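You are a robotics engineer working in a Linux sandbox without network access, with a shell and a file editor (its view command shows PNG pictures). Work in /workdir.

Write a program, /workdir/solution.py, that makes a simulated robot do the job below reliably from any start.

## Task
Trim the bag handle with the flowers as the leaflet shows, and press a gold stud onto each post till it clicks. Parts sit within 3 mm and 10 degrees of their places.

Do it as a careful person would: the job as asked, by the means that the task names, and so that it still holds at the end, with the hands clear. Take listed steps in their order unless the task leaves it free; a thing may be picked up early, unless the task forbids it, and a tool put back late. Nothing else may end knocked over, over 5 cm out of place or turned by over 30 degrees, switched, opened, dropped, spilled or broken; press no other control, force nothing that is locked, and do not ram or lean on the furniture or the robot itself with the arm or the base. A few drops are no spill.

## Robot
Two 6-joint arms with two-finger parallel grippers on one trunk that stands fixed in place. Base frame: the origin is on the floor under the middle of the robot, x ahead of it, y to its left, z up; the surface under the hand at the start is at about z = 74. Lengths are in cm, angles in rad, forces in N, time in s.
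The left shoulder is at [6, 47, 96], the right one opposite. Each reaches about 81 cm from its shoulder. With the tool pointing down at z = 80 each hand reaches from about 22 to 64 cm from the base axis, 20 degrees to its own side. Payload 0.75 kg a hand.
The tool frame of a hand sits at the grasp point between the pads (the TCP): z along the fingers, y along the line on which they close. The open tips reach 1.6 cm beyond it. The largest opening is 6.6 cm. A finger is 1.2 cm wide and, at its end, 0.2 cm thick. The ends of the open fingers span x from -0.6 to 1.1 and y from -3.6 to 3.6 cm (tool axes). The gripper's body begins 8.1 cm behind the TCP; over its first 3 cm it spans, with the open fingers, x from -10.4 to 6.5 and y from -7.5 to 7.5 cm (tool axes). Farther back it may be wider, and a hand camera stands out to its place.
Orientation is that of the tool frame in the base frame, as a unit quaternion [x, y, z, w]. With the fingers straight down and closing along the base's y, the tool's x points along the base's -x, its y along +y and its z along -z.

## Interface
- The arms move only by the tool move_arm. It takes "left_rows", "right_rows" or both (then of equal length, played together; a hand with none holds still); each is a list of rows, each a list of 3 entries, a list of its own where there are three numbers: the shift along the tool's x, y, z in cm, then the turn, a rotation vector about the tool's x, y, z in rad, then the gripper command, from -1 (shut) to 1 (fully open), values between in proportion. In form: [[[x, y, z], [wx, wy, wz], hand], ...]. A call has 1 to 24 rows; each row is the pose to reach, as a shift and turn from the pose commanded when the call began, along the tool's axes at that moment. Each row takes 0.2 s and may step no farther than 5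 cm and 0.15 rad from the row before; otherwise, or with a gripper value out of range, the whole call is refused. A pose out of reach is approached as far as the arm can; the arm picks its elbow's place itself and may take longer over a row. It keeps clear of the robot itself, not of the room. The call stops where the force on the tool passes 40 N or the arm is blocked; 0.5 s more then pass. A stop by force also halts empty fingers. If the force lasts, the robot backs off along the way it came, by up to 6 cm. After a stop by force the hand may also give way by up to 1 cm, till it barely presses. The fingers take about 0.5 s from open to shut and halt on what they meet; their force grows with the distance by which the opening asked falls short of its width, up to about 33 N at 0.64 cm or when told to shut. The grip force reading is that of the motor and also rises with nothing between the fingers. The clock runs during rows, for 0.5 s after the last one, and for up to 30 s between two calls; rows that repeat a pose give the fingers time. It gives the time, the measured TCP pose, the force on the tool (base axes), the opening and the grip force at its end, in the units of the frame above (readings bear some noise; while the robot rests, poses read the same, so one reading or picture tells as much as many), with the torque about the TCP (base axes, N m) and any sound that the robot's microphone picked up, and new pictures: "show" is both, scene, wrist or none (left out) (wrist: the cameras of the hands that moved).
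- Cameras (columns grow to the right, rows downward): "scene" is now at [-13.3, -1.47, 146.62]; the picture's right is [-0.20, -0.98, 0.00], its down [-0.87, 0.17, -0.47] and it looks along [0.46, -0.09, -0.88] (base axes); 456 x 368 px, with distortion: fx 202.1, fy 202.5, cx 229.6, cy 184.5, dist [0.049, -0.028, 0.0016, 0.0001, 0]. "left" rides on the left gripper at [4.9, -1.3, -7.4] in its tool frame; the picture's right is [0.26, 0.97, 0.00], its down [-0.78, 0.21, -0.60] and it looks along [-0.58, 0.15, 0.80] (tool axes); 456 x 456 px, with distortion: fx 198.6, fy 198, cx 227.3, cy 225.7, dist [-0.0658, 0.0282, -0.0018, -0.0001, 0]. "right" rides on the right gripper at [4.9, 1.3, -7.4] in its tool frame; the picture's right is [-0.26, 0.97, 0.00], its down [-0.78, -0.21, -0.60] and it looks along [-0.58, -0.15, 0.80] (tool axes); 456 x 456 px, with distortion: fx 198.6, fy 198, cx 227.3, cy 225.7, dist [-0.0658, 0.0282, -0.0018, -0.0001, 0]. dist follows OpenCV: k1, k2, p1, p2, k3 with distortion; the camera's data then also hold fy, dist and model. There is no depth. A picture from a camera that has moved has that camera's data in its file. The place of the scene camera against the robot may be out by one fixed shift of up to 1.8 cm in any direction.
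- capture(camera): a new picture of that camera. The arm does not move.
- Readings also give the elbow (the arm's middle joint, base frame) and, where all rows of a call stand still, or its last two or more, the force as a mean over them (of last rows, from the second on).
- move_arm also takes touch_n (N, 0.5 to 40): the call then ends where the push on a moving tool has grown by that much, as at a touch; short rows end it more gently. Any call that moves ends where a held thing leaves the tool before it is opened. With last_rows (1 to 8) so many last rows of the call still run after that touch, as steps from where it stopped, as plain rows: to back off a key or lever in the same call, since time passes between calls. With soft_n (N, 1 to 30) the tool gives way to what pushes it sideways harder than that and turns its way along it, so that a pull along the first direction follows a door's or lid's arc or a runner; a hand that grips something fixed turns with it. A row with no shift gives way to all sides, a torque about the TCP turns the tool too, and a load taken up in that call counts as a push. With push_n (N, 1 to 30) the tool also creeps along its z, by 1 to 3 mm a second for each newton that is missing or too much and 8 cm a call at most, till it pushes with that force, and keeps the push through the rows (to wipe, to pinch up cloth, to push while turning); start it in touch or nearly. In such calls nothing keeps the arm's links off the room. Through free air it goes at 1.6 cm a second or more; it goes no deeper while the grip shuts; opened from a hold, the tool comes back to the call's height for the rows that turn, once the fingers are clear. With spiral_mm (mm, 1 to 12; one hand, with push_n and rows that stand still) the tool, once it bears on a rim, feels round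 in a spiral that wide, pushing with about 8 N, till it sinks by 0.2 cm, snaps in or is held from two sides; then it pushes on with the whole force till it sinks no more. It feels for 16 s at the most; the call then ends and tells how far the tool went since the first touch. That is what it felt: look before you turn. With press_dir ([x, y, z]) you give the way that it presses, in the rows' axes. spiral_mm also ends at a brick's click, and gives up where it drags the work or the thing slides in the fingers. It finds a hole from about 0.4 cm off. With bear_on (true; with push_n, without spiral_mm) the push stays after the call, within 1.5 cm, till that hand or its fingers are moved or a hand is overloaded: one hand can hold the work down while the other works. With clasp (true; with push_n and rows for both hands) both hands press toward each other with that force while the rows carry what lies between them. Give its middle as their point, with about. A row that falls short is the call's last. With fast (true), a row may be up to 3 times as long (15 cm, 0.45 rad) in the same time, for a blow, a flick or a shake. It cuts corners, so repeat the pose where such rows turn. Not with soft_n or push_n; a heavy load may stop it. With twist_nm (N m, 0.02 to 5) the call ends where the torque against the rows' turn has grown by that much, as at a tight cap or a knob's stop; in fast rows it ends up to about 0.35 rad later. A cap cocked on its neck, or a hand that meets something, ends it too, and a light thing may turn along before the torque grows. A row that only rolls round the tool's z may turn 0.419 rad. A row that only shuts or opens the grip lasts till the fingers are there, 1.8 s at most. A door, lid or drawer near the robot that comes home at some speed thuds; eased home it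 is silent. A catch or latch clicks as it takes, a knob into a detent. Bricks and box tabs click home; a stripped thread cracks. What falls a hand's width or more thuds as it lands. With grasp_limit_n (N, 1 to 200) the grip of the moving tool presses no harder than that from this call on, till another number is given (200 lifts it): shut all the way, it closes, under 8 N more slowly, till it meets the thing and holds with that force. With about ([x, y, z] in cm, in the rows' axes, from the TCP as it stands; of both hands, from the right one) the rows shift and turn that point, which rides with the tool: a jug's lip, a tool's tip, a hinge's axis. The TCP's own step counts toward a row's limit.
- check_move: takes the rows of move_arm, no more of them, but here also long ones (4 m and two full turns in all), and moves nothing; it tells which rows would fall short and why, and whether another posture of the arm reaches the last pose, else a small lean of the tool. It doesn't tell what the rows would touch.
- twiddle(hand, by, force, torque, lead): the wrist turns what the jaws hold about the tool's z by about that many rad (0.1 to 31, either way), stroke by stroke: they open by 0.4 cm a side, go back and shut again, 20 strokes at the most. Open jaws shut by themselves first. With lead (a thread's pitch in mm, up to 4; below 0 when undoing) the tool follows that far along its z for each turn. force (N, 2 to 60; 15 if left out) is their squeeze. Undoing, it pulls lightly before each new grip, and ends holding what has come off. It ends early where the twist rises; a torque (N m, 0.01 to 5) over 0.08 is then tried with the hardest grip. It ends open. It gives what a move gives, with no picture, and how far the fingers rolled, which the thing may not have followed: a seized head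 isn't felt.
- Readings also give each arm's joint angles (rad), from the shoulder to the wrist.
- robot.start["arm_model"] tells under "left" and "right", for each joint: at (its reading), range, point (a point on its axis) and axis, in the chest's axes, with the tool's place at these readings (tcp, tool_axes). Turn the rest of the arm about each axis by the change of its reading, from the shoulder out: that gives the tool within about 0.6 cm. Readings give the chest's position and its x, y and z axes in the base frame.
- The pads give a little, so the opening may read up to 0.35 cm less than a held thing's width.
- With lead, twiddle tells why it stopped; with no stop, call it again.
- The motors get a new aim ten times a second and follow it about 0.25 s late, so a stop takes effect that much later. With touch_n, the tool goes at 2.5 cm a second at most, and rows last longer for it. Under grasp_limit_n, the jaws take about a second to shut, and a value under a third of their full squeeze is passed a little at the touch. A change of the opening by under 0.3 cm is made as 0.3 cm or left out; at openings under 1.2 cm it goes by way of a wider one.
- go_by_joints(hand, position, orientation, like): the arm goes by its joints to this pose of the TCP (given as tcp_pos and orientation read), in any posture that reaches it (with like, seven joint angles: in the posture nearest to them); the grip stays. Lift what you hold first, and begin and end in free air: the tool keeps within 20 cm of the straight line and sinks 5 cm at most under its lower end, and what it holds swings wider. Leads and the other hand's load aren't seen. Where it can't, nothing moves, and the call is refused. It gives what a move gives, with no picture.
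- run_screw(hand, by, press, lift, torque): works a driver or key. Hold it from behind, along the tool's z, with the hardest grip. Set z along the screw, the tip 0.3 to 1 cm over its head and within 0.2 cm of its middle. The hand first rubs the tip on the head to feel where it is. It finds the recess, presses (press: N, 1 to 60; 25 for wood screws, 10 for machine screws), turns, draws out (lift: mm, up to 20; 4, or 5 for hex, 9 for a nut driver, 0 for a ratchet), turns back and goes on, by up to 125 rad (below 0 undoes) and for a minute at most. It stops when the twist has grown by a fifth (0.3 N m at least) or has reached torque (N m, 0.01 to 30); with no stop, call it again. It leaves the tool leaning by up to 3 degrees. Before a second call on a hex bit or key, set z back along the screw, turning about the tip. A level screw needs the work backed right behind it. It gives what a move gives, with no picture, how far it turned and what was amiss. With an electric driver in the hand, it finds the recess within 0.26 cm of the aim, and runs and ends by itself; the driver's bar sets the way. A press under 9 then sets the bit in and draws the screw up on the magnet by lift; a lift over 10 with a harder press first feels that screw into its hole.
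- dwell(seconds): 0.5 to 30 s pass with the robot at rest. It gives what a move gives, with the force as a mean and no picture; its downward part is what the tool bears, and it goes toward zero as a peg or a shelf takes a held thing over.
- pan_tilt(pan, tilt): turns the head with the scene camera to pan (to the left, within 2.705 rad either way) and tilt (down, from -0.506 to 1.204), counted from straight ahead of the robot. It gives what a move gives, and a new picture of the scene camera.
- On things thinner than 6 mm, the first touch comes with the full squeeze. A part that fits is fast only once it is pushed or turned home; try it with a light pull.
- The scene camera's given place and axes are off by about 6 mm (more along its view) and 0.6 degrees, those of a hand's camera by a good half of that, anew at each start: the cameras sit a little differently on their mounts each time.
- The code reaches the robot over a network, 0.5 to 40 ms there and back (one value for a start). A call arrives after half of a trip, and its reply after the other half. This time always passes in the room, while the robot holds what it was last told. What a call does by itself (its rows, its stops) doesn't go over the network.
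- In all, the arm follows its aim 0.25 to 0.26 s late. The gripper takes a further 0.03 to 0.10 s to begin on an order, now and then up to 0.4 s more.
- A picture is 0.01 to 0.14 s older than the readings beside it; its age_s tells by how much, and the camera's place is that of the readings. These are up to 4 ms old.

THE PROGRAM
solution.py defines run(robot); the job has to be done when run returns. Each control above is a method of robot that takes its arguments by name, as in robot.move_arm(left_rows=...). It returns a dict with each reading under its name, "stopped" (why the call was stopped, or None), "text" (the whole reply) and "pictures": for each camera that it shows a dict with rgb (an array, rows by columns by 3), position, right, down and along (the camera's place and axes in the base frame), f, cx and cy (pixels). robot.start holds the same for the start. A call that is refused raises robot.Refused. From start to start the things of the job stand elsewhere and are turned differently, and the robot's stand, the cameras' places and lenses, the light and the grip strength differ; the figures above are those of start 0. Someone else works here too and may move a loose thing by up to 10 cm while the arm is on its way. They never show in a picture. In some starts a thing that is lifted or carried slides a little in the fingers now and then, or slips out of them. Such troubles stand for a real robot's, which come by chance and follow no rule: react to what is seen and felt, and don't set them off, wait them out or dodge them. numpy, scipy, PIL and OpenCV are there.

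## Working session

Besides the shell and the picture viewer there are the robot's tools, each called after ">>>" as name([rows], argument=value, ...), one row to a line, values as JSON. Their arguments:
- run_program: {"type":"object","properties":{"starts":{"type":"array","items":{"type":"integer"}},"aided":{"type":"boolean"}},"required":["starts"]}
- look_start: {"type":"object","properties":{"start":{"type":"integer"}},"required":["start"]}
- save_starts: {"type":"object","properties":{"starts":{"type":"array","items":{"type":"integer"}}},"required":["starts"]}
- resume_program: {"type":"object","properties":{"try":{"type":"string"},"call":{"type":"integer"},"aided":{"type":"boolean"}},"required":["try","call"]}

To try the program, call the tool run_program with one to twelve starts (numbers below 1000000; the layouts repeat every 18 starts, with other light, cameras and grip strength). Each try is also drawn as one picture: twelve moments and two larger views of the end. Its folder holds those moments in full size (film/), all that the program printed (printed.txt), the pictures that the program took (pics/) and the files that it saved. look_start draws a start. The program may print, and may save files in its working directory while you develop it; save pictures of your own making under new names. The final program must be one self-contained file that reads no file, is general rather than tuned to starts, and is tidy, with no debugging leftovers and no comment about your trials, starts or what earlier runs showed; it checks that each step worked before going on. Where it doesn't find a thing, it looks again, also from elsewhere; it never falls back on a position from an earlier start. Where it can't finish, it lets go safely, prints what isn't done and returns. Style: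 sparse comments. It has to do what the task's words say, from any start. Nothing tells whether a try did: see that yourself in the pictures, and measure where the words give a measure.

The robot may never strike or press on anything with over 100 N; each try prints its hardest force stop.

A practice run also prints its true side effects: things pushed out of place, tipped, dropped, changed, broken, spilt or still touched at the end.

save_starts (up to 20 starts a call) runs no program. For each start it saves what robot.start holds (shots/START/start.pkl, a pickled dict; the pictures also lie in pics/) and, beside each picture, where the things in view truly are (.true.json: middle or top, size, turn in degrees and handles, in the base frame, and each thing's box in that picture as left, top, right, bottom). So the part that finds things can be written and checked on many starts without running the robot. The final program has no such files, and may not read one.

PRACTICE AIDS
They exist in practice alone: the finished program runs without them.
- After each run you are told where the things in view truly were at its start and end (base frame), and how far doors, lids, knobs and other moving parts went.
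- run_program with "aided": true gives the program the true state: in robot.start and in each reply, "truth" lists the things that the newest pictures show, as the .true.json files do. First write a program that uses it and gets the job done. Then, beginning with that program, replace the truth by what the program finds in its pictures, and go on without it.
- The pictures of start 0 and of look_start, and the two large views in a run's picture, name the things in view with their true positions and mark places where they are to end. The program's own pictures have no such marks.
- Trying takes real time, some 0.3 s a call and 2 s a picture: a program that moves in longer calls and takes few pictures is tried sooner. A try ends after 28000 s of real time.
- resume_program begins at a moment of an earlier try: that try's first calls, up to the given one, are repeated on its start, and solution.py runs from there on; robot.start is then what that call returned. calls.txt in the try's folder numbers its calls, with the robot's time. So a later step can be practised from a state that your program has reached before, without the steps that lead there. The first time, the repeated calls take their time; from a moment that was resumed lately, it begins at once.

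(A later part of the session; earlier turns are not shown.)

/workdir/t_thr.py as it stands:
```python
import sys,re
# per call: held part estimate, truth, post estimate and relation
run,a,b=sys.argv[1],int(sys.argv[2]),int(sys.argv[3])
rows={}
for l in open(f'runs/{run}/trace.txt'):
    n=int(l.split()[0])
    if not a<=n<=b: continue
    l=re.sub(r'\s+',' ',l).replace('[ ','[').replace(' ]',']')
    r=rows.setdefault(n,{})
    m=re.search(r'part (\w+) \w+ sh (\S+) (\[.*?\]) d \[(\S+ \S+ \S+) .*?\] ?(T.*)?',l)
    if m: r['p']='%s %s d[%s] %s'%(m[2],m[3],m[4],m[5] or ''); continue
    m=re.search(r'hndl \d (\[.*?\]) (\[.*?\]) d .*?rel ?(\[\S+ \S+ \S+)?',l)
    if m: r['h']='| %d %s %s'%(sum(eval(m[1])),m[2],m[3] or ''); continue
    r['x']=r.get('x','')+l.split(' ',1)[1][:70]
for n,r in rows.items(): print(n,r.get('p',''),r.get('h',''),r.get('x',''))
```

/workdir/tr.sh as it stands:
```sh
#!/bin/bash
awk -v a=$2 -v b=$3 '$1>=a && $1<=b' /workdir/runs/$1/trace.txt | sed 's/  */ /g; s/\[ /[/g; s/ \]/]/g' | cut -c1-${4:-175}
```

>>> run_program(starts=[1,3,7,8,9,10], aided=true)

```text
start 1: the program ran to its end; ended at 975 s after 413 calls; force stops 0; side effects: none; picture: runs/025_start1/film.png
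truly, at the start (base frame, cm): large flower middle [35.5, 22.6, 75.8], turned -33.0 degrees; large flower middle [27.1, 25.7, 75.8], turned -84.0 degrees; large flower middle [36.4, 14.6, 75.8], turned -16.0 degrees; large flower middle [28.9, 9.8, 75.8], turned -50.0 degrees; large flower middle [28.0, 17.7, 75.8], turned -67.0 degrees; small flower middle [34.4, -28.9, 75.8], turned -76.0 degrees; small flower middle [40.8, -32.6, 75.8], turned -25.0 degrees; small flower middle [34.7, -22.4, 75.8], turned -93.0 degrees; small flower middle [41.2, -26.0, 75.8], turned -42.0 degrees; small flower middle [34.0, -35.5, 75.8], turned -59.0 degrees; press stud middle [32.6, -8.9, 74.7], turned -154.0 degrees; press stud middle [37.8, -11.6, 74.7], turned 28.0 degrees; press stud middle [24.4, -14.7, 74.7], turned 167.0 degrees; press stud middle [23.5, 2.2, 74.7], turned -49.0 degrees; press stud middle [27.5, -2.3, 74.7], turned 72.0 degrees; letter e stamp middle [43.6, -53.7, 76.0], turned -90.0 degrees
truly, at the end (base frame, cm): large flower middle [49.6, 8.2, 75.8], turned -30.0 degrees; large flower middle [49.5, 2.6, 75.8], turned -30.0 degrees; large flower middle [49.6, -2.9, 75.8], turned 29.0 degrees; large flower middle [49.5, -8.5, 75.8], turned -90.0 degrees; large flower middle [49.6, -14.1, 75.8], turned -90.0 degrees; small flower middle [49.6, 8.2, 76.1], turned -90.0 degrees; small flower middle [49.6, 2.7, 76.1], turned 54.0 degrees; press stud middle [49.6, 2.7, 76.8], turned -120.0 degrees; press stud middle [49.6, 8.3, 76.8], turned 137.0 degrees; small peg board middle [37.5, -29.3, 75.0], turned -94.0 degrees; letter c stamp middle [37.4, -53.7, 76.0], turned -90.0 degrees; letter e stamp middle [43.6, -53.7, 76.0], turned -90.0 degrees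; letter a stamp middle [37.4, -58.9, 76.0], turned -90.0 degrees; large peg board middle [31.7, 18.3, 75.0], turned -83.0 degrees; heart stamp middle [43.6, -58.9, 76.0], turned -90.0 degrees; letter m stamp middle [37.4, -64.1, 76.0], turned -90.0 degrees
263 snag a gold stud is lost from sight 
276 found STUD T(27.5 -2.3 74.0 y72 t0)
302 no click 0 33
335 snag a gold stud has moved 
339 found STUD T(33.1 5.0 74.0 y-88 t0)
END 0 0 -1 0 0 | 0 0 0 1 0 | 0.8 0.8 0.8 0.8 0.8
seated 15 calls 413 cpu 126

start 3: the program ran to its end; ended at 1203 s after 498 calls; force stops 0; side effects: none; picture: runs/025_start3/film.png
truly, at the start (base frame, cm): large flower middle [48.7, 36.3, 75.8], turned -37.0 degrees; large flower middle [40.6, 40.1, 75.8], turned -88.0 degrees; large flower middle [48.9, 28.3, 75.8], turned -20.0 degrees; large flower middle [41.1, 24.1, 75.8], turned -54.0 degrees; large flower middle [40.8, 32.1, 75.8], turned -71.0 degrees; small flower middle [43.3, -8.8, 75.8], turned -88.0 degrees; small flower middle [48.9, -13.6, 75.8], turned -37.0 degrees; small flower middle [44.9, -2.4, 75.8], turned -105.0 degrees; small flower middle [50.5, -7.2, 75.8], turned -54.0 degrees; small flower middle [41.6, -15.2, 75.8], turned -71.0 degrees; press stud middle [35.7, 51.8, 74.7], turned 16.0 degrees; press stud middle [34.9, 20.8, 74.7], turned 18.0 degrees; press stud middle [47.2, 5.0, 74.7], turned 19.0 degrees; press stud middle [36.0, -24.3, 74.7], turned -42.0 degrees; press stud middle [33.7, 32.8, 74.7], turned -49.0 degrees; large peg board middle [44.8, 32.2, 75.0], turned -88.0 degrees
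truly, at the end (base frame, cm): large flower middle [59.6, 23.1, 75.8], turned -90.0 degrees; large flower middle [59.6, 17.5, 75.8], turned -149.0 degrees; large flower middle [59.6, 11.9, 75.8], turned -30.0 degrees; large flower middle [59.6, 6.3, 75.8], turned -90.0 degrees; large flower middle [59.6, 0.6, 75.8], turned -150.0 degrees; small flower middle [59.5, 23.1, 76.1], turned -163.0 degrees; small flower middle [59.7, 17.5, 76.1], turned -17.0 degrees; press stud middle [59.6, 23.1, 76.8], turned -10.0 degrees; press stud middle [59.6, 17.5, 76.8], turned 75.0 degrees; letter c stamp middle [47.4, -38.7, 76.0], turned -90.0 degrees; large peg board middle [44.6, 32.3, 75.0], turned -88.0 degrees; letter a stamp middle [47.4, -43.9, 76.0], turned -90.0 degrees; letter m stamp middle [47.4, -49.1, 76.0], turned -90.0 degrees; letter e stamp middle [53.6, -38.7, 76.0], turned -90.0 degrees; type board middle [50.5, -46.5, 74.3], turned -90.0 degrees; heart stamp middle [53.6, -43.9, 76.0], turned -90.0 degrees
130 snag the small white flower is not in the fingers 
138 found SMALL T(41.9 -10.1 74.6 y-119 t0)
149 snag the left arm was stopped ): the held thing left the tool; t
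152 not on post 0 small
162 found SMALL T(53.8 19.9 74.0 y-172 t0)
169 snag the small white flower is not in the fingers 
180 found SMALL T(53.9 23.4 74.0 y-126 t0)
277 snag post 5 is out of reach with this grip 
285 not on post 4 small
294 found SMALL T(50.0 15.2 74.0 y-103 t0)
307 snag post 5 is out of reach with this grip 
314 not on post 4 small
324 found SMALL T(50.0 15.2 74.0 y-179 t0)
421 snag the left arm was stopped : the held thing left the tool; th
END 0 1 0 0 0 | -1 1 1 1 -1 | 0.8 0.8 0.8 0.8 0.8
seated 15 calls 498 cpu 166

start 7: the program ran to its end; ended at 992 s after 430 calls; force stops 0; side effects: none; picture: runs/025_start7/film.png
truly, at the start (base frame, cm): large flower middle [36.8, 25.8, 75.8], turned -34.0 degrees; large flower middle [28.5, 29.0, 75.8], turned -85.0 degrees; large flower middle [37.6, 17.8, 75.8], turned -17.0 degrees; large flower middle [30.0, 13.1, 75.8], turned -51.0 degrees; large flower middle [29.2, 21.0, 75.8], turned -68.0 degrees; small flower middle [33.9, -18.4, 75.8], turned -66.0 degrees; small flower middle [40.9, -20.8, 75.8], turned -15.0 degrees; small flower middle [33.0, -11.9, 75.8], turned -83.0 degrees; small flower middle [40.1, -14.3, 75.8], turned -32.0 degrees; small flower middle [34.8, -24.9, 75.8], turned -49.0 degrees; press stud middle [29.2, -36.2, 74.7], turned -168.0 degrees; press stud middle [37.7, -2.2, 74.7], turned 51.0 degrees; press stud middle [22.5, -19.2, 74.7], turned -7.0 degrees; press stud middle [24.0, 3.3, 74.7], turned -126.0 degrees; large peg board middle [33.2, 21.4, 75.0], turned -85.0 degrees; small peg board middle [37.2, -17.9, 75.0], turned -83.0 degrees
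truly, at the end (base frame, cm): large flower middle [49.5, 13.2, 75.8], turned -28.0 degrees; large flower middle [49.5, 7.6, 75.8], turned -31.0 degrees; large flower middle [49.5, 2.0, 75.8], turned 30.0 degrees; large flower middle [49.5, -3.6, 75.8], turned -90.0 degrees; large flower middle [49.5, -9.2, 75.8], turned -87.0 degrees; small flower middle [49.6, 13.2, 76.1], turned -14.0 degrees; small flower middle [49.5, 7.6, 76.1], turned 53.0 degrees; small flower middle [49.5, 1.9, 76.1], turned -94.0 degrees; press stud middle [49.5, 7.6, 76.8], turned -31.0 degrees; press stud middle [49.5, 2.0, 76.8], turned 34.0 degrees; press stud middle [49.5, 13.2, 76.8], turned -78.0 degrees; letter c stamp middle [37.4, -48.7, 76.0], turned -90.0 degrees; letter e stamp middle [43.6, -48.7, 76.0], turned -90.0 degrees; letter a stamp middle [37.4, -53.9, 76.0], turned -90.0 degrees; large peg board middle [33.1, 21.5, 75.0], turned -84.0 degrees; heart stamp middle [43.6, -53.9, 76.0], turned -90.0 degrees
69 snag the right arm was stopped ): the held thing left the tool; t
77 found LARGE T(26.1 15.2 73.2 y-48 t20)
268 straighten small 2 -5
277 straighten large 2 -9
END 2 -1 0 0 3 | 4 -1 -4 0 3 | 0.8 0.8 0.8 0.8 0.8
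seated 15 calls 430 cpu 121

start 8: the program ran to its end; ended at 1083 s after 467 calls; force stops 0; side effects: none; picture: runs/025_start8/film.png
truly, at the start (base frame, cm): large flower middle [41.0, 17.0, 75.8], turned -47.0 degrees; large flower middle [33.6, 22.1, 75.8], turned -98.0 degrees; large flower middle [40.0, 9.1, 75.8], turned -30.0 degrees; large flower middle [31.5, 6.2, 75.8], turned -64.0 degrees; large flower middle [32.6, 14.2, 75.8], turned -81.0 degrees; small flower middle [32.3, -22.3, 75.8], turned -84.0 degrees; small flower middle [38.2, -26.8, 75.8], turned -33.0 degrees; small flower middle [33.5, -15.8, 75.8], turned -101.0 degrees; small flower middle [39.4, -20.3, 75.8], turned -50.0 degrees; small flower middle [31.0, -28.8, 75.8], turned -67.0 degrees; press stud middle [25.1, -12.3, 74.7], turned 109.0 degrees; press stud middle [33.8, 39.2, 74.7], turned 19.0 degrees; press stud middle [38.6, -7.6, 74.7], turned -106.0 degrees; press stud middle [29.1, -9.4, 74.7], turned -6.0 degrees; large peg board middle [36.5, 13.6, 75.0], turned -98.0 degrees; bag handle middle [49.5, 2.0, 75.9], turned -90.0 degrees
truly, at the end (base frame, cm): large flower middle [49.6, 13.2, 75.8], turned -29.0 degrees; large flower middle [49.6, 7.6, 75.8], turned -89.0 degrees; large flower middle [49.6, 2.0, 75.8], turned -32.0 degrees; large flower middle [49.6, -3.6, 75.8], turned -90.0 degrees; large flower middle [49.6, -9.2, 75.8], turned -32.0 degrees; small flower middle [49.6, 13.2, 76.1], turned -88.0 degrees; small flower middle [49.7, 7.7, 76.1], turned 55.0 degrees; small flower middle [49.6, 1.9, 76.1], turned -90.0 degrees; small flower middle [49.6, -3.7, 76.1], turned -89.0 degrees; press stud middle [49.6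, -3.6, 76.8], turned -157.0 degrees; press stud middle [49.6, 13.2, 76.8], turned -69.0 degrees; press stud middle [49.6, 7.6, 76.8], turned 132.0 degrees; press stud middle [49.6, 2.0, 76.8], turned 29.0 degrees; letter c stamp middle [37.4, -48.7, 76.0], turned -90.0 degrees; letter e stamp middle [43.6, -48.7, 76.0], turned -90.0 degrees; letter a stamp middle [37.4, -53.9, 76.0], turned -90.0 degrees
119 snag the small white flower is not in the fingers 
123 found SMALL T(31.7 -3.6 74.0 y-66 t0)
340 no click 3 33
391 snag a gold stud missed its post 
398 not on post 4 stud
409 found STUD T(38.6 -2.1 74.0 y-108 t0)
END 1 1 -2 0 -2 | 2 1 0 1 0 | 0.8 0.8 0.8 0.8 0.8
seated 15 calls 467 cpu 147

start 9: the program ran to its end; ended at 1456 s after 610 calls; force stops 0; side effects: none; picture: runs/025_start9/film.png
truly, at the start (base frame, cm): large flower middle [47.7, 34.6, 75.8], turned -41.0 degrees; large flower middle [39.9, 38.9, 75.8], turned -92.0 degrees; large flower middle [47.4, 26.6, 75.8], turned -24.0 degrees; large flower middle [39.2, 22.9, 75.8], turned -58.0 degrees; large flower middle [39.6, 30.9, 75.8], turned -75.0 degrees; small flower middle [40.9, -15.5, 75.8], turned -90.0 degrees; small flower middle [46.3, -20.5, 75.8], turned -39.0 degrees; small flower middle [42.8, -9.2, 75.8], turned -107.0 degrees; small flower middle [48.2, -14.2, 75.8], turned -56.0 degrees; small flower middle [38.9, -21.8, 75.8], turned -73.0 degrees; press stud middle [67.5, -9.1, 74.7], turned -33.0 degrees; press stud middle [39.9, 13.5, 74.7], turned 175.0 degrees; press stud middle [57.9, 33.3, 74.7], turned -177.0 degrees; press stud middle [45.0, 12.8, 74.7], turned -147.0 degrees; press stud middle [41.6, 2.6, 74.7], turned -87.0 degrees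; large peg board middle [43.6, 30.7, 75.0], turned -92.0 degrees
truly, at the end (base frame, cm): large flower middle [59.6, 18.2, 75.8], turned -28.0 degrees; large flower middle [59.6, 12.6, 75.8], turned -149.0 degrees; large flower middle [59.6, 7.0, 75.8], turned -90.0 degrees; large flower middle [59.5, 1.4, 75.8], turned -29.0 degrees; large flower middle [59.5, -4.3, 75.8], turned -145.0 degrees; small flower middle [59.7, 18.1, 76.1], turned -16.0 degrees; small flower middle [59.6, 12.6, 76.1], turned 54.0 degrees; small flower middle [59.6, 6.9, 76.1], turned -89.0 degrees; small flower middle [59.4, 1.3, 76.1], turned -162.0 degrees; small flower middle [59.6, -4.3, 76.1], turned -12.0 degrees; press stud middle [59.5, 1.4, 76.8], turned 38.0 degrees; press stud middle [59.5, -4.2, 76.8], turned 126.0 degrees; press stud middle [59.5, 12.6, 76.8], turned -164.0 degrees; press stud middle [59.6, 18.2, 76.8], turned -161.0 degrees; press stud middle [59.5, 7.0, 76.8], turned -102.0 degrees; large peg board middle [43.2, 30.9, 75.0], turned -92.0 degrees
125 snag the large yellow flower is not in the fingers 
131 found LARGE T(36.5 -3.8 74.0 y-116 t0)
190 snag the left arm was stopped : the held thing left the tool; th
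195 found SMALL T(37.1 -0.6 74.0 y-52 t0)
236 snag the small yellow flower is not in the fingers 
240 found SMALL T(33.7 -7.2 74.0 y-18 t0)
304 snag post 4 is out of reach with this grip 
312 not on post 3 small
324 found SMALL T(49.8 4.0 74.0 y-104 t0)
497 snag a gold stud missed its post 
504 not on post 3 stud
520 found STUD T(49.3 5.4 74.0 y10 t0)
543 no click 3 33
595 straighten small 3 -7
END 2 1 0 1 5 | 2 0 1 0 6 | 0.8 0.8 0.8 0.8 0.8
seated 15 calls 610 cpu 170

start 10: the program ran to its end; ended at 1133 s after 501 calls; force stops 0; side effects: none; picture: runs/025_start10/film.png
truly, at the start (base frame, cm): large flower middle [47.1, 26.1, 75.8], turned -32.0 degrees; large flower middle [38.6, 29.1, 75.8], turned -83.0 degrees; large flower middle [48.1, 18.2, 75.8], turned -15.0 degrees; large flower middle [40.7, 13.2, 75.8], turned -49.0 degrees; large flower middle [39.6, 21.1, 75.8], turned -66.0 degrees; small flower middle [41.6, -18.1, 75.8], turned -84.0 degrees; small flower middle [47.5, -22.6, 75.8], turned -33.0 degrees; small flower middle [42.8, -11.7, 75.8], turned -101.0 degrees; small flower middle [48.8, -16.1, 75.8], turned -50.0 degrees; small flower middle [40.4, -24.6, 75.8], turned -67.0 degrees; press stud middle [33.6, -16.7, 74.7], turned -157.0 degrees; press stud middle [31.8, 17.3, 74.7], turned -67.0 degrees; press stud middle [41.2, -0.8, 74.7], turned -142.0 degrees; press stud middle [47.4, 6.7, 74.7], turned 178.0 degrees; small peg board middle [44.8, -18.7, 75.0], turned -101.0 degrees; large peg board middle [43.6, 21.7, 75.0], turned -83.0 degrees
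truly, at the end (base frame, cm): large flower middle [59.6, 8.3, 75.8], turned -89.0 degrees; large flower middle [59.6, 2.7, 75.8], turned -90.0 degrees; large flower middle [59.6, -2.9, 75.8], turned -30.0 degrees; large flower middle [59.6, -8.5, 75.8], turned -90.0 degrees; large flower middle [59.6, -14.1, 75.8], turned -86.0 degrees; small flower middle [59.7, 8.3, 76.1], turned -19.0 degrees; small flower middle [59.7, 2.6, 76.1], turned -18.0 degrees; small flower middle [59.6, -3.0, 76.1], turned -89.0 degrees; small flower middle [59.7, -8.5, 76.1], turned -17.0 degrees; small flower middle [59.6, -14.1, 76.1], turned -14.0 degrees; press stud middle [59.6, 2.6, 76.8], turned -90.0 degrees; press stud middle [59.6, 8.2, 76.8], turned 135.0 degrees; press stud middle [59.6, -3.0, 76.8], turned -74.0 degrees; letter c stamp middle [47.4, -53.7, 76.0], turned -90.0 degrees; large peg board middle [43.2, 21.9, 75.0], turned -82.0 degrees; small peg board middle [44.6, -19.1, 75.0], turned -101.0 degrees
333 snag a gold stud is lost from sight 
341 found STUD T(34.9 -23.9 74.0 y-154 t0)
486 no click 4 33
END 1 0 0 0 4 | -1 0 1 1 4 | 0.8 0.8 0.8 0.8 0.8
seated 15 calls 501 cpu 134
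```

```bash
cd /workdir; rm -rf src_v5; cp -r src src_v5; python3 t_thr.py 025_start8 377 391 | cut -c1-150; echo; python3 t_thr.py 025_start9 478 497 | cut -c1-150 | awk 'NR<12||NR%3==0'
```

```text
377 0.33 [49.41 -9.48 77.25] d[-0. 0. 0.02] T(49.7 -9.1 76.8 y-118 t20)  | 242 [49.5 -9.47 75.21] [0.06 -0.11 2.04 
378 0.35 [49.36 -9.5 76.43] d[-0.02 0.02 -0.01] T(49.6 -9.1 76.0 y-119 t20)  | 221 [49.49 -9.46 75.19] [0.06 -0.15 1.24 
379 0.31 [49.4 -9.34 76.43] d[-0.02 0.01 0.02] T(49.7 -9.0 76.0 y-119 t20)  | 219 [49.55 -9.33 75.21] [0.03 -0.16 1.21 
380 0.40 [49.39 -9.54 77.51] d[-0. -0.06 -0.03] T(49.7 -9.2 77.1 y-119 t21)  | 257 [49.47 -9.54 75.16] [0.04 -0.1 2.35 
381 0.42 [49.53 -9.56 77.31] d[0.03 0.01 0.06] T(49.8 -9.2 76.8 y-119 t20)  | 258 [49.49 -9.53 75.19] [0.08 0.02 2.11 
382 0.35 [49.47 -9.68 77.08] d[-0.02 -0. -0.05] T(49.8 -9.3 76.6 y-119 t20)  | 253 [49.45 -9.53 75.17] [0.19 0. 1.91 
383 0.35 [49.33 -9.58 76.45] d[0.03 0.03 0.03] T(49.6 -9.2 76.0 y-119 t20)  | 215 [49.49 -9.52 75.19] [0.08 -0.17 1.26 
384 0.33 [49.46 -9.43 76.42] d[-0.03 -0.01 -0.02] T(49.7 -9.1 76.0 y-119 t20)  | 224 [49.57 -9.41 75.2] [0.04 -0.12 1.23 
385 0.33 [49.5 -9.41 77.34] d[0.01 -0.04 -0.] T(49.8 -9.0 76.9 y-118 t20)  | 249 [49.57 -9.45 75.2] [0. -0.08 2.14 
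386 0.44 [49.62 -9.17 77.45] d[0.01 0.02 0.01] T(49.9 -8.8 77.0 y-119 t20)  | 255 [49.6 -9.46 75.19] [-0.23 0.02 2.26 
387 0.33 [49.62 -9.24 77.41] d[-0.01 0. 0.02] T(49.9 -8.8 76.9 y-119 t20)  | 259 [49.58 -9.45 75.21] [-0.16 0.03 2.21 
388 0.42 [49.68 -9.2 77.36] d[-0. -0. -0.02] T(50.0 -8.8 76.9 y-119 t20)  | 273 [49.56 -9.47 75.22] [-0.22 0.11 2.15 
389 0.42 [49.43 -9.48 77.1] d[0.02 -0.03 -0.01] T(49.7 -9.1 76.6 y-118 t21)  | 244 [49.57 -9.47 75.19] [0.04 -0.15 1.91 
390 0.48 [49.54 -9.33 76.59] d[0.01 0.02 0.01] T(49.8 -8.9 76.1 y-118 t22)  | 228 [49.58 -9.34 75.21] [0.02 -0.05 1.38 
391 0.38 [49.63 -9.32 76.49] d[0.04 -0.01 0.03] T(49.8 -8.9 76.0 y-118 t28)  | 228 [49.58 -9.33 75.2] [0.02 0.04 1.3 SNAG a gold stud missed its post 

478 0.48 [59.6 1.47 77.45] d[0.01 0.01 0.02] T(59.8 1.6 76.9 y-39 t4)  | 377 [59.57 1.38 75.87] [-0.27 -0.06 1.56 
479 0.44 [59.74 1.4 77.84] d[0.02 -0. -0.] T(59.9 1.5 77.2 y-40 t4)  | 401 [59.58 1.43 75.93] [-0.2 0.05 1.91 
480 0.48 [59.87 1.48 77.37] d[-0.02 -0.02 0.02] T(60.1 1.6 76.7 y-40 t4)  | 391 [59.6 1.39 75.9] [-0.28 0.18 1.46 
481 0.46 [59.78 1.67 77.4] d[-0.06 -0.01 0.01] T(60.0 1.8 76.8 y-39 t4)  | 372 [59.6 1.4 75.89] [-0.45 0.08 1.48 
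482 0.56 [59.51 1.35 78.5] d[0.01 -0.01 -0.03] T(59.8 1.5 77.9 y-40 t4)  | 434 [59.56 1.52 75.89] [-0.12 -0.18 2.6 
483 0.42 [59.46 1.64 77.96] d[0.01 -0. 0.] T(59.7 1.8 77.4 y-40 t4)  | 421 [59.54 1.44 75.86] [-0.43 -0.2 2.06 
484 0.48 [59.25 1.46 77.61] d[-0.02 0.03 0.01] T(59.5 1.6 77.0 y-40 t4)  | 397 [59.57 1.42 75.87] [-0.21 -0.42 1.71 
485 0.42 [59.47 1.43 77.87] d[0.01 -0.02 0.03] T(59.7 1.6 77.3 y-40 t4)  | 402 [59.56 1.41 75.88] [-0.23 -0.19 1.97 
486 0.46 [59.62 1.55 77.36] d[0. 0.01 0.] T(59.9 1.7 76.8 y-40 t4)  | 382 [59.58 1.38 75.87] [-0.34 -0.06 1.46 
487 0.46 [59.6 1.6 77.38] d[0.05 -0. -0.02] T(59.8 1.8 76.8 y-40 t4)  | 376 [59.59 1.38 75.89] [-0.39 -0.08 1.45 
488 0.58 [59.72 1.32 78.5] d[0.03 0.01 -0.] T(59.9 1.5 77.9 y-40 t4)  | 435 [59.5 1.54 75.93] [-0.09 0.11 2.58 
489 0.48 [59.53 1.52 78.] d[-0.01 0.02 -0.01] T(59.7 1.6 77.5 y-40 t3)  | 420 [59.49 1.49 75.88] [-0.26 -0.05 2.11 
492 0.35 [59.58 1.22 77.81] d[0.02 0.01 0.] T(59.7 1.3 77.3 y-41 t3)  | 417 [59.54 1.46 75.91] [0.02 -0.03 1.91 
495 0.52 [59.73 1.48 77.11] d[-0.02 0.01 0.] T(59.8 1.6 76.5 y-42 t8)  | 375 [59.64 1.55 75.88] [-0.07 0.02 1.24 
```

```bash
cd /workdir; for a in "025_start3 270 277" "025_start3 303 307" "025_start9 299 304" "025_start8 112 119" "025_start3 128 130" "025_start3 166 169"  "025_start9 233 236"; do echo $a; ./tr.sh $a 150 | grep -E "choose|opening|SNAG|part" | tail -4; done
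```

```text
025_start3 270 277
275 part SMALL blue sh 0.61 [59.67 1.34 76.92] d [0.05 -0. 0.02 0.98 1. -2.69] T(59.2 0.9 76.6 y-89 t3)
276 part SMALL blue sh 0.46 [59.69 1.45 76.97] d [-0.02 0.01 0.23 -3.33 -4.65 2.91] T(59.3 0.9 76.2 y-86 t12)
277 part SMALL blue sh 0.75 [59.59 1.41 78.15] d [-0.08 -0.04 -0.08 -3.05 -4.93 2.12] T(59.4 0.9 77.6 y-89 t6)
277 SNAG post 5 is out of reach with this grip
025_start3 303 307
305 part SMALL blue sh 0.78 [59.39 1.29 77.47] d [-0.05 -0. 0.01 -0.2 0.26 -0.37] T(59.1 1.0 77.2 y-163 t1)
306 part SMALL blue sh 0.73 [59.46 1.23 76.76] d [0.03 -0.07 0. 0.4 -0.77 0.32] T(59.2 0.9 76.6 y-162 t0)
307 part SMALL blue sh 0.74 [59.53 1.23 76.58] d [-0. 0.01 0.07 1.12 -1.97 -0.45] T(59.3 0.8 76.2 y-162 t4)
307 SNAG post 5 is out of reach with this grip
025_start9 299 304
302 part SMALL pink sh 0.73 [59.58 1.87 77.07] d [-0.01 0.01 -0.02 0.15 -0.02 -0.1] T(59.3 1.4 77.3 y-91 t1)
303 part SMALL pink sh 0.76 [59.52 1.85 77.12] d [0.01 0. 0.02 -0.19 -0.05 0.2] T(59.2 1.4 77.3 y-91 t1)
304 part SMALL pink sh 0.59 [59.54 2.02 76.45] d [-0.04 0. 0.13 -2.12 -4.29 0.76] T(59.3 1.5 76.3 y-91 t6)
304 SNAG post 4 is out of reach with this grip
025_start8 112 119
116 part SMALL white sh 0.85 [33.66 -3.53 73.64] d [-0.07 -0. -0.27 -0.46 -0.04 0.39] T(33.6 -3.2 74.0 y-60 t0)
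117 part SMALL white sh 0.58 [33.62 -3.56 73.74] d [-0.05 -0.02 -0.19 -0.67 1.19 -1.21] T(33.6 -3.2 74.0 y-60 t0)
118 part SMALL white sh 0.58 [33.63 -3.57 73.67] d [0.01 -0. -0.26 0.32 0.51 -0.37] T(33.6 -3.2 74.0 y-60 t0)
119 SNAG the small white flower is not in the fingers
025_start3 128 130
128 part SMALL white sh 0.80 [43.41 -8.24 75.74] d [0.02 0.07 0.09 0.4 -0.42 0.59] T(43.3 -8.8 75.4 y-88 t0)
129 part SMALL white sh 0.82 [43.42 -8.25 75.7] d [0.01 -0.02 -0.03 0.07 1.09 -0.49] T(43.3 -8.8 75.4 y-88 t0)
130 SNAG the small white flower is not in the fingers
025_start3 166 169
166 part SMALL white sh 0.77 [53.83 20.43 73.88] d [0.01 0.1 -0.05 -0.32 0.1 0.33] T(53.8 19.9 74.0 y-172 t0)
167 part SMALL white sh 0.68 [53.95 20.47 73.88] d [0.09 0.09 -0.05 0.41 -0.64 -0.28] T(53.8 19.9 74.0 y-172 t0)
168 part SMALL white sh 0.67 [53.92 20.48 73.95] d [-0.04 -0. 0.02 -0.2 0.31 0.05] T(53.8 19.9 74.0 y-172 t0)
169 SNAG the small white flower is not in the fingers
025_start9 233 236
233 part SMALL yellow sh 0.69 [35.08 -5.14 73.64] d [0.04 -0.16 -0.29 -0.07 0.44 -0.77] T(34.6 -6.0 74.0 y-19 t0)
234 part SMALL yellow sh 0.57 [35.08 -5.12 73.69] d [0.02 0. -0.25 -0.55 -0.45 -0.36] T(34.6 -6.0 74.0 y-19 t0)
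235 part SMALL yellow sh 0.53 [35.13 -5.14 73.65] d [0.01 -0.05 -0.27 0.33 -0.13 0.28] T(34.6 -6.0 74.0 y-19 t0)
236 SNAG the small yellow flower is not in the fingers
```

```bash
cd /workdir && ls && wc -l src/*.py && cat mk.sh && cat dev/hooks.py
```

```text
__pycache__
base.py
cal1.py
cal2.py
cal3.py
cal4.py
cam.py
col.py
dev
ed.py
fing.pkl
fing.py
fing2.py
fing3.py
kin.py
lay.pkl
lib.py
mk.sh
mont.py
onA.pkl
onset.pkl
pics
pics.py
plot.py
replay.py
runs
shots
solution.py
src
src_old
src_v2
src_v3
src_v4
src_v5
start0
studerr.pkl
studset.pkl
sub.py
t1.py
t2.py
t_crop.py
t_det.py
t_det2.py
t_dome.py
t_fall.py
t_fing.py
t_fing2.py
t_fp.py
t_fr.py
t_fr2.py
t_hand.py
t_held.py
t_inhand.py
t_lay.py
t_lay2.py
t_lead.py
t_move.py
t_on.py
t_on2.py
t_onset.py
t_open.py
t_ov.py
t_plan.py
t_rect.py
t_sat.py
t_slip.py
t_st1.py
t_st2.py
t_studerr.py
t_studset.py
t_sum.py
t_surv.py
t_thr.py
t_trunk.py
t_yaw.py
tr.sh
up.py
v
   72 src/a_geom.py
  142 src/b_view.py
  218 src/c_model.py
  180 src/d_arm.py
  182 src/e_find.py
  135 src/f_plan.py
  588 src/g_job.py
 1517 total
#!/bin/bash
cd /workdir; cat src/*.py "$@" > solution.py; python3 -m py_compile solution.py


# DEV
import pickle as _pickle, traceback as _tb, time as _time
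np.set_printoptions(precision=2, suppress=True, linewidth=200)
LOG, FITS, TR, STATE = [], [], open('trace.txt', 'w'), {}
DEG = np.array([1, 1, 1, 57.3, 57.3, 57.3])


def trace(*a):
    print(len(LOG), *a, file=TR, flush=True)


class Spy:
    def __init__(self, robot):
        self._r = robot
        self.start, self.Refused = robot.start, robot.Refused
        self.truth = robot.start.get('truth')
        STATE['spy'] = self

    def __getattr__(self, name):
        def call(**kw):
            try:
                r = getattr(self._r, name)(**kw)
            except self.Refused as e:
                LOG.append((name, kw, {}))
                trace('REFUSED', name, e)
                raise
            slim = dict(r)
            slim['pictures'] = {k: {a: b for a, b in p.items() if a != 'rgb'} for k, p in (r.get('pictures') or {}).items()}
            LOG.append((name, kw, slim))
            if r.get('truth'):
                self.truth = r['truth']
            odd = [l for l in r.get('text', '').split('\n') if l.startswith('heard') or 'short' in l]
            if odd or r.get('stopped'):
                self.stop = (r.get('stopped') or odd[0])[:62]
                trace('!!', name, r.get('stopped'), [l[:200] for l in odd])
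            return r
        return call


def nearest(name, p):
    t = [x for x in STATE['spy'].truth or [] if x['name'] == name]
    if not t:
        return ''
    x = min(t, key=lambda x: norm(np.array(x['centre'][:2]) - p[:2]))
    return 'T(%.1f %.1f %.1f y%d t%d)' % (*x['centre'][:2], x['foot_top_z'][0], x['yaw'], x['tilt'])


FN = {v: k for k, v in list(globals().items()) if isinstance(v, Form)}
NAMES = {f: n for k, n in (('large', 'large flower'), ('small', 'small flower'), ('stud', 'press stud')) for f in FORMS[k]}
_fit_part, _fit_handle, _fits_fallen = fit_part, fit_handle, fits_fallen


def fits_fallen(*a):
    STATE['quiet'] = True
    fits = _fits_fallen(*a)
    STATE['quiet'] = False
    best = [max([f for f in fits if f.form is form], key=lambda f: f.match) for form in FORMS[a[1]]]
    trace('  fallen', a[3], *['%s %.2f t%d y%d z%.1f |' % (FN[f.form], f.match, np.degrees(np.arccos(min(f.place[2, 2], 1))), np.degrees(yaw_of(f.place)), f.place[2, 3]) for f in best], nearest(NAMES[best[0].form], a[3]))
    return fits


def fit_part(view, form, colour, guess, sigma, reaches):
    f = _fit_part(view, form, colour, guess, sigma, reaches)
    if not STATE.get('quiet'):
        FITS.append((len(LOG), 'part', view.pose, (FN[form], colour, guess, sigma, reaches), f.place))
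        trace('  part', FN[form], colour, 'sh %.2f' % f.share, f.place[:3, 3], 'd', untwist(inv(guess) @ f.place) * DEG, nearest(NAMES[form], f.place[:3, 3]))
    return f


def fit_handle(view, guess, index, stacks, sigma, reaches):
    f = _fit_handle(view, guess, index, stacks, sigma, reaches)
    FITS.append((len(LOG), 'handle', view.pose, (guess, index, [[(p.kind, p.colour, p.turn) for p in s] for s in stacks], sigma, reaches), f.place))
    job = STATE['job']
    rel = untwist(inv(f.place) @ job.grip.arm.pose @ inv(job.grip.tool) @ inv(job.grip.seat)) * DEG if job.grip and job.grip.seat is not None else ''
    trace('  hndl', index, [p.hits for p in f.pieces], f.place[:3, 3], 'd', untwist(inv(guess) @ f.place) * DEG, 'rel', rel)
    return f


def _wrap(name):
    inner = getattr(Job, name)

    def outer(self, *a, **k):
        STATE['job'] = self
        if name in ('mount', 'take', 'search', 'lay_down', 'thread', 'recover', 'press', 'study_handle', 'straighten', 'is_put_right'):
            trace(name.upper(), *[x for x in a if isinstance(x, (Part, int))])
        if name == 'straighten':
            print(len(LOG), 'straighten', a[0].kind, a[1], '%.0f' % np.degrees(a[0].turn))
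        try:
            r = inner(self, *a, **k)
        except Snag as e:
            if not hasattr(e, 'told'):
                e.told = 1
                trace('SNAG', e)
                if STATE.get('last') != (len(LOG), str(e)) and STATE.setdefault('n', 0) < 10:
                    STATE['n'] += 1
                    print(len(LOG), 'snag', e, STATE['spy'].stop[-34:] if 'stopped' in str(e) else '')
                STATE['last'] = (len(LOG), str(e))
            raise
        if name == 'choose':
            trace('  choose', r.arm.side, 'tilt %.2f' % np.arcsin(-r.tool[2, 0]), 'strain %.2f' % r.strain, 'flip' if r.roll else 'relay' if r.seat is None else '', r.goal[:3, 3])
        if name == 'take':
            trace('  opening', self.grip.arm.opening)
        if name == 'search':
            STATE['f'] = STATE.get('f', 0) + 1
            if STATE['f'] < 10:
              print(len(LOG), 'found', FN[a[0].form], nearest(NAMES[a[0].form], a[0].pose[:3, 3]))
            trace('found', FN[a[0].form], a[0].pose[:3, 3], 'y%d' % np.degrees(yaw_of(a[0].pose)))
        if name == 'is_on_post':
            trace(name, r, '%.1f' % np.degrees(a[1].turn))
            if not r and STATE.get('miss') != (a[1], a[2]):
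                print(len(LOG), 'not on post', a[2], a[1].kind)
            STATE['miss'] = None if r else (a[1], a[2])
        if name == 'press' and not a[0].clicked:
            print(len(LOG), 'no click', a[1], a[2])
        return r
    setattr(Job, name, outer)


for _n in 'mount take search lay_down thread recover press is_on_post study_handle choose survey straighten is_put_right watch'.split():
    _wrap(_n)
_is_clear = is_clear


def is_clear(*a):
    r = _is_clear(*a)
    trace('  clear', r, a[1])
    return r


_run = run


def run(robot):
    spy = Spy(robot)
    try:
        _run(spy)
    except Exception:
        print(_tb.format_exc()[-900:])
    finally:
        try:
            verdict(spy)
        except Exception as e:
            print('no verdict', e)
        print('seated', sum(len(s) for s in STATE['job'].stacks), 'calls', len(LOG), 'cpu %.0f' % _time.process_time())
        _pickle.dump((robot.start, LOG, FITS), open('log.pkl', 'wb'))


def verdict(spy):
    seen = {}
    for _, _, r in LOG[-60:]:
        for t in r.get('truth') or []:
            if t['name'] in NAMES.values():
                seen[t['name'][0], round((t['centre'][1] - STATE['job'].room.handle[1, 3]) / 5.6), round((t['centre'][0] - STATE['job'].room.handle[0, 3]) / 4)] = t
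    out = []
    for n, per in (('l', 60), ('s', 72), ('p', 0)):
        ts = [seen.get((n, k, 0)) for k in (2, 1, 0, -1, -2)]
        out.append(' '.join('?' if t is None else '%d' % wrap(t['yaw'] + 90, per) + '!' * (t['tilt'] > 6) if per else '%.1f' % (t['centre'][2] - 76) for t in ts))
    print('END', ' | '.join(out))
```

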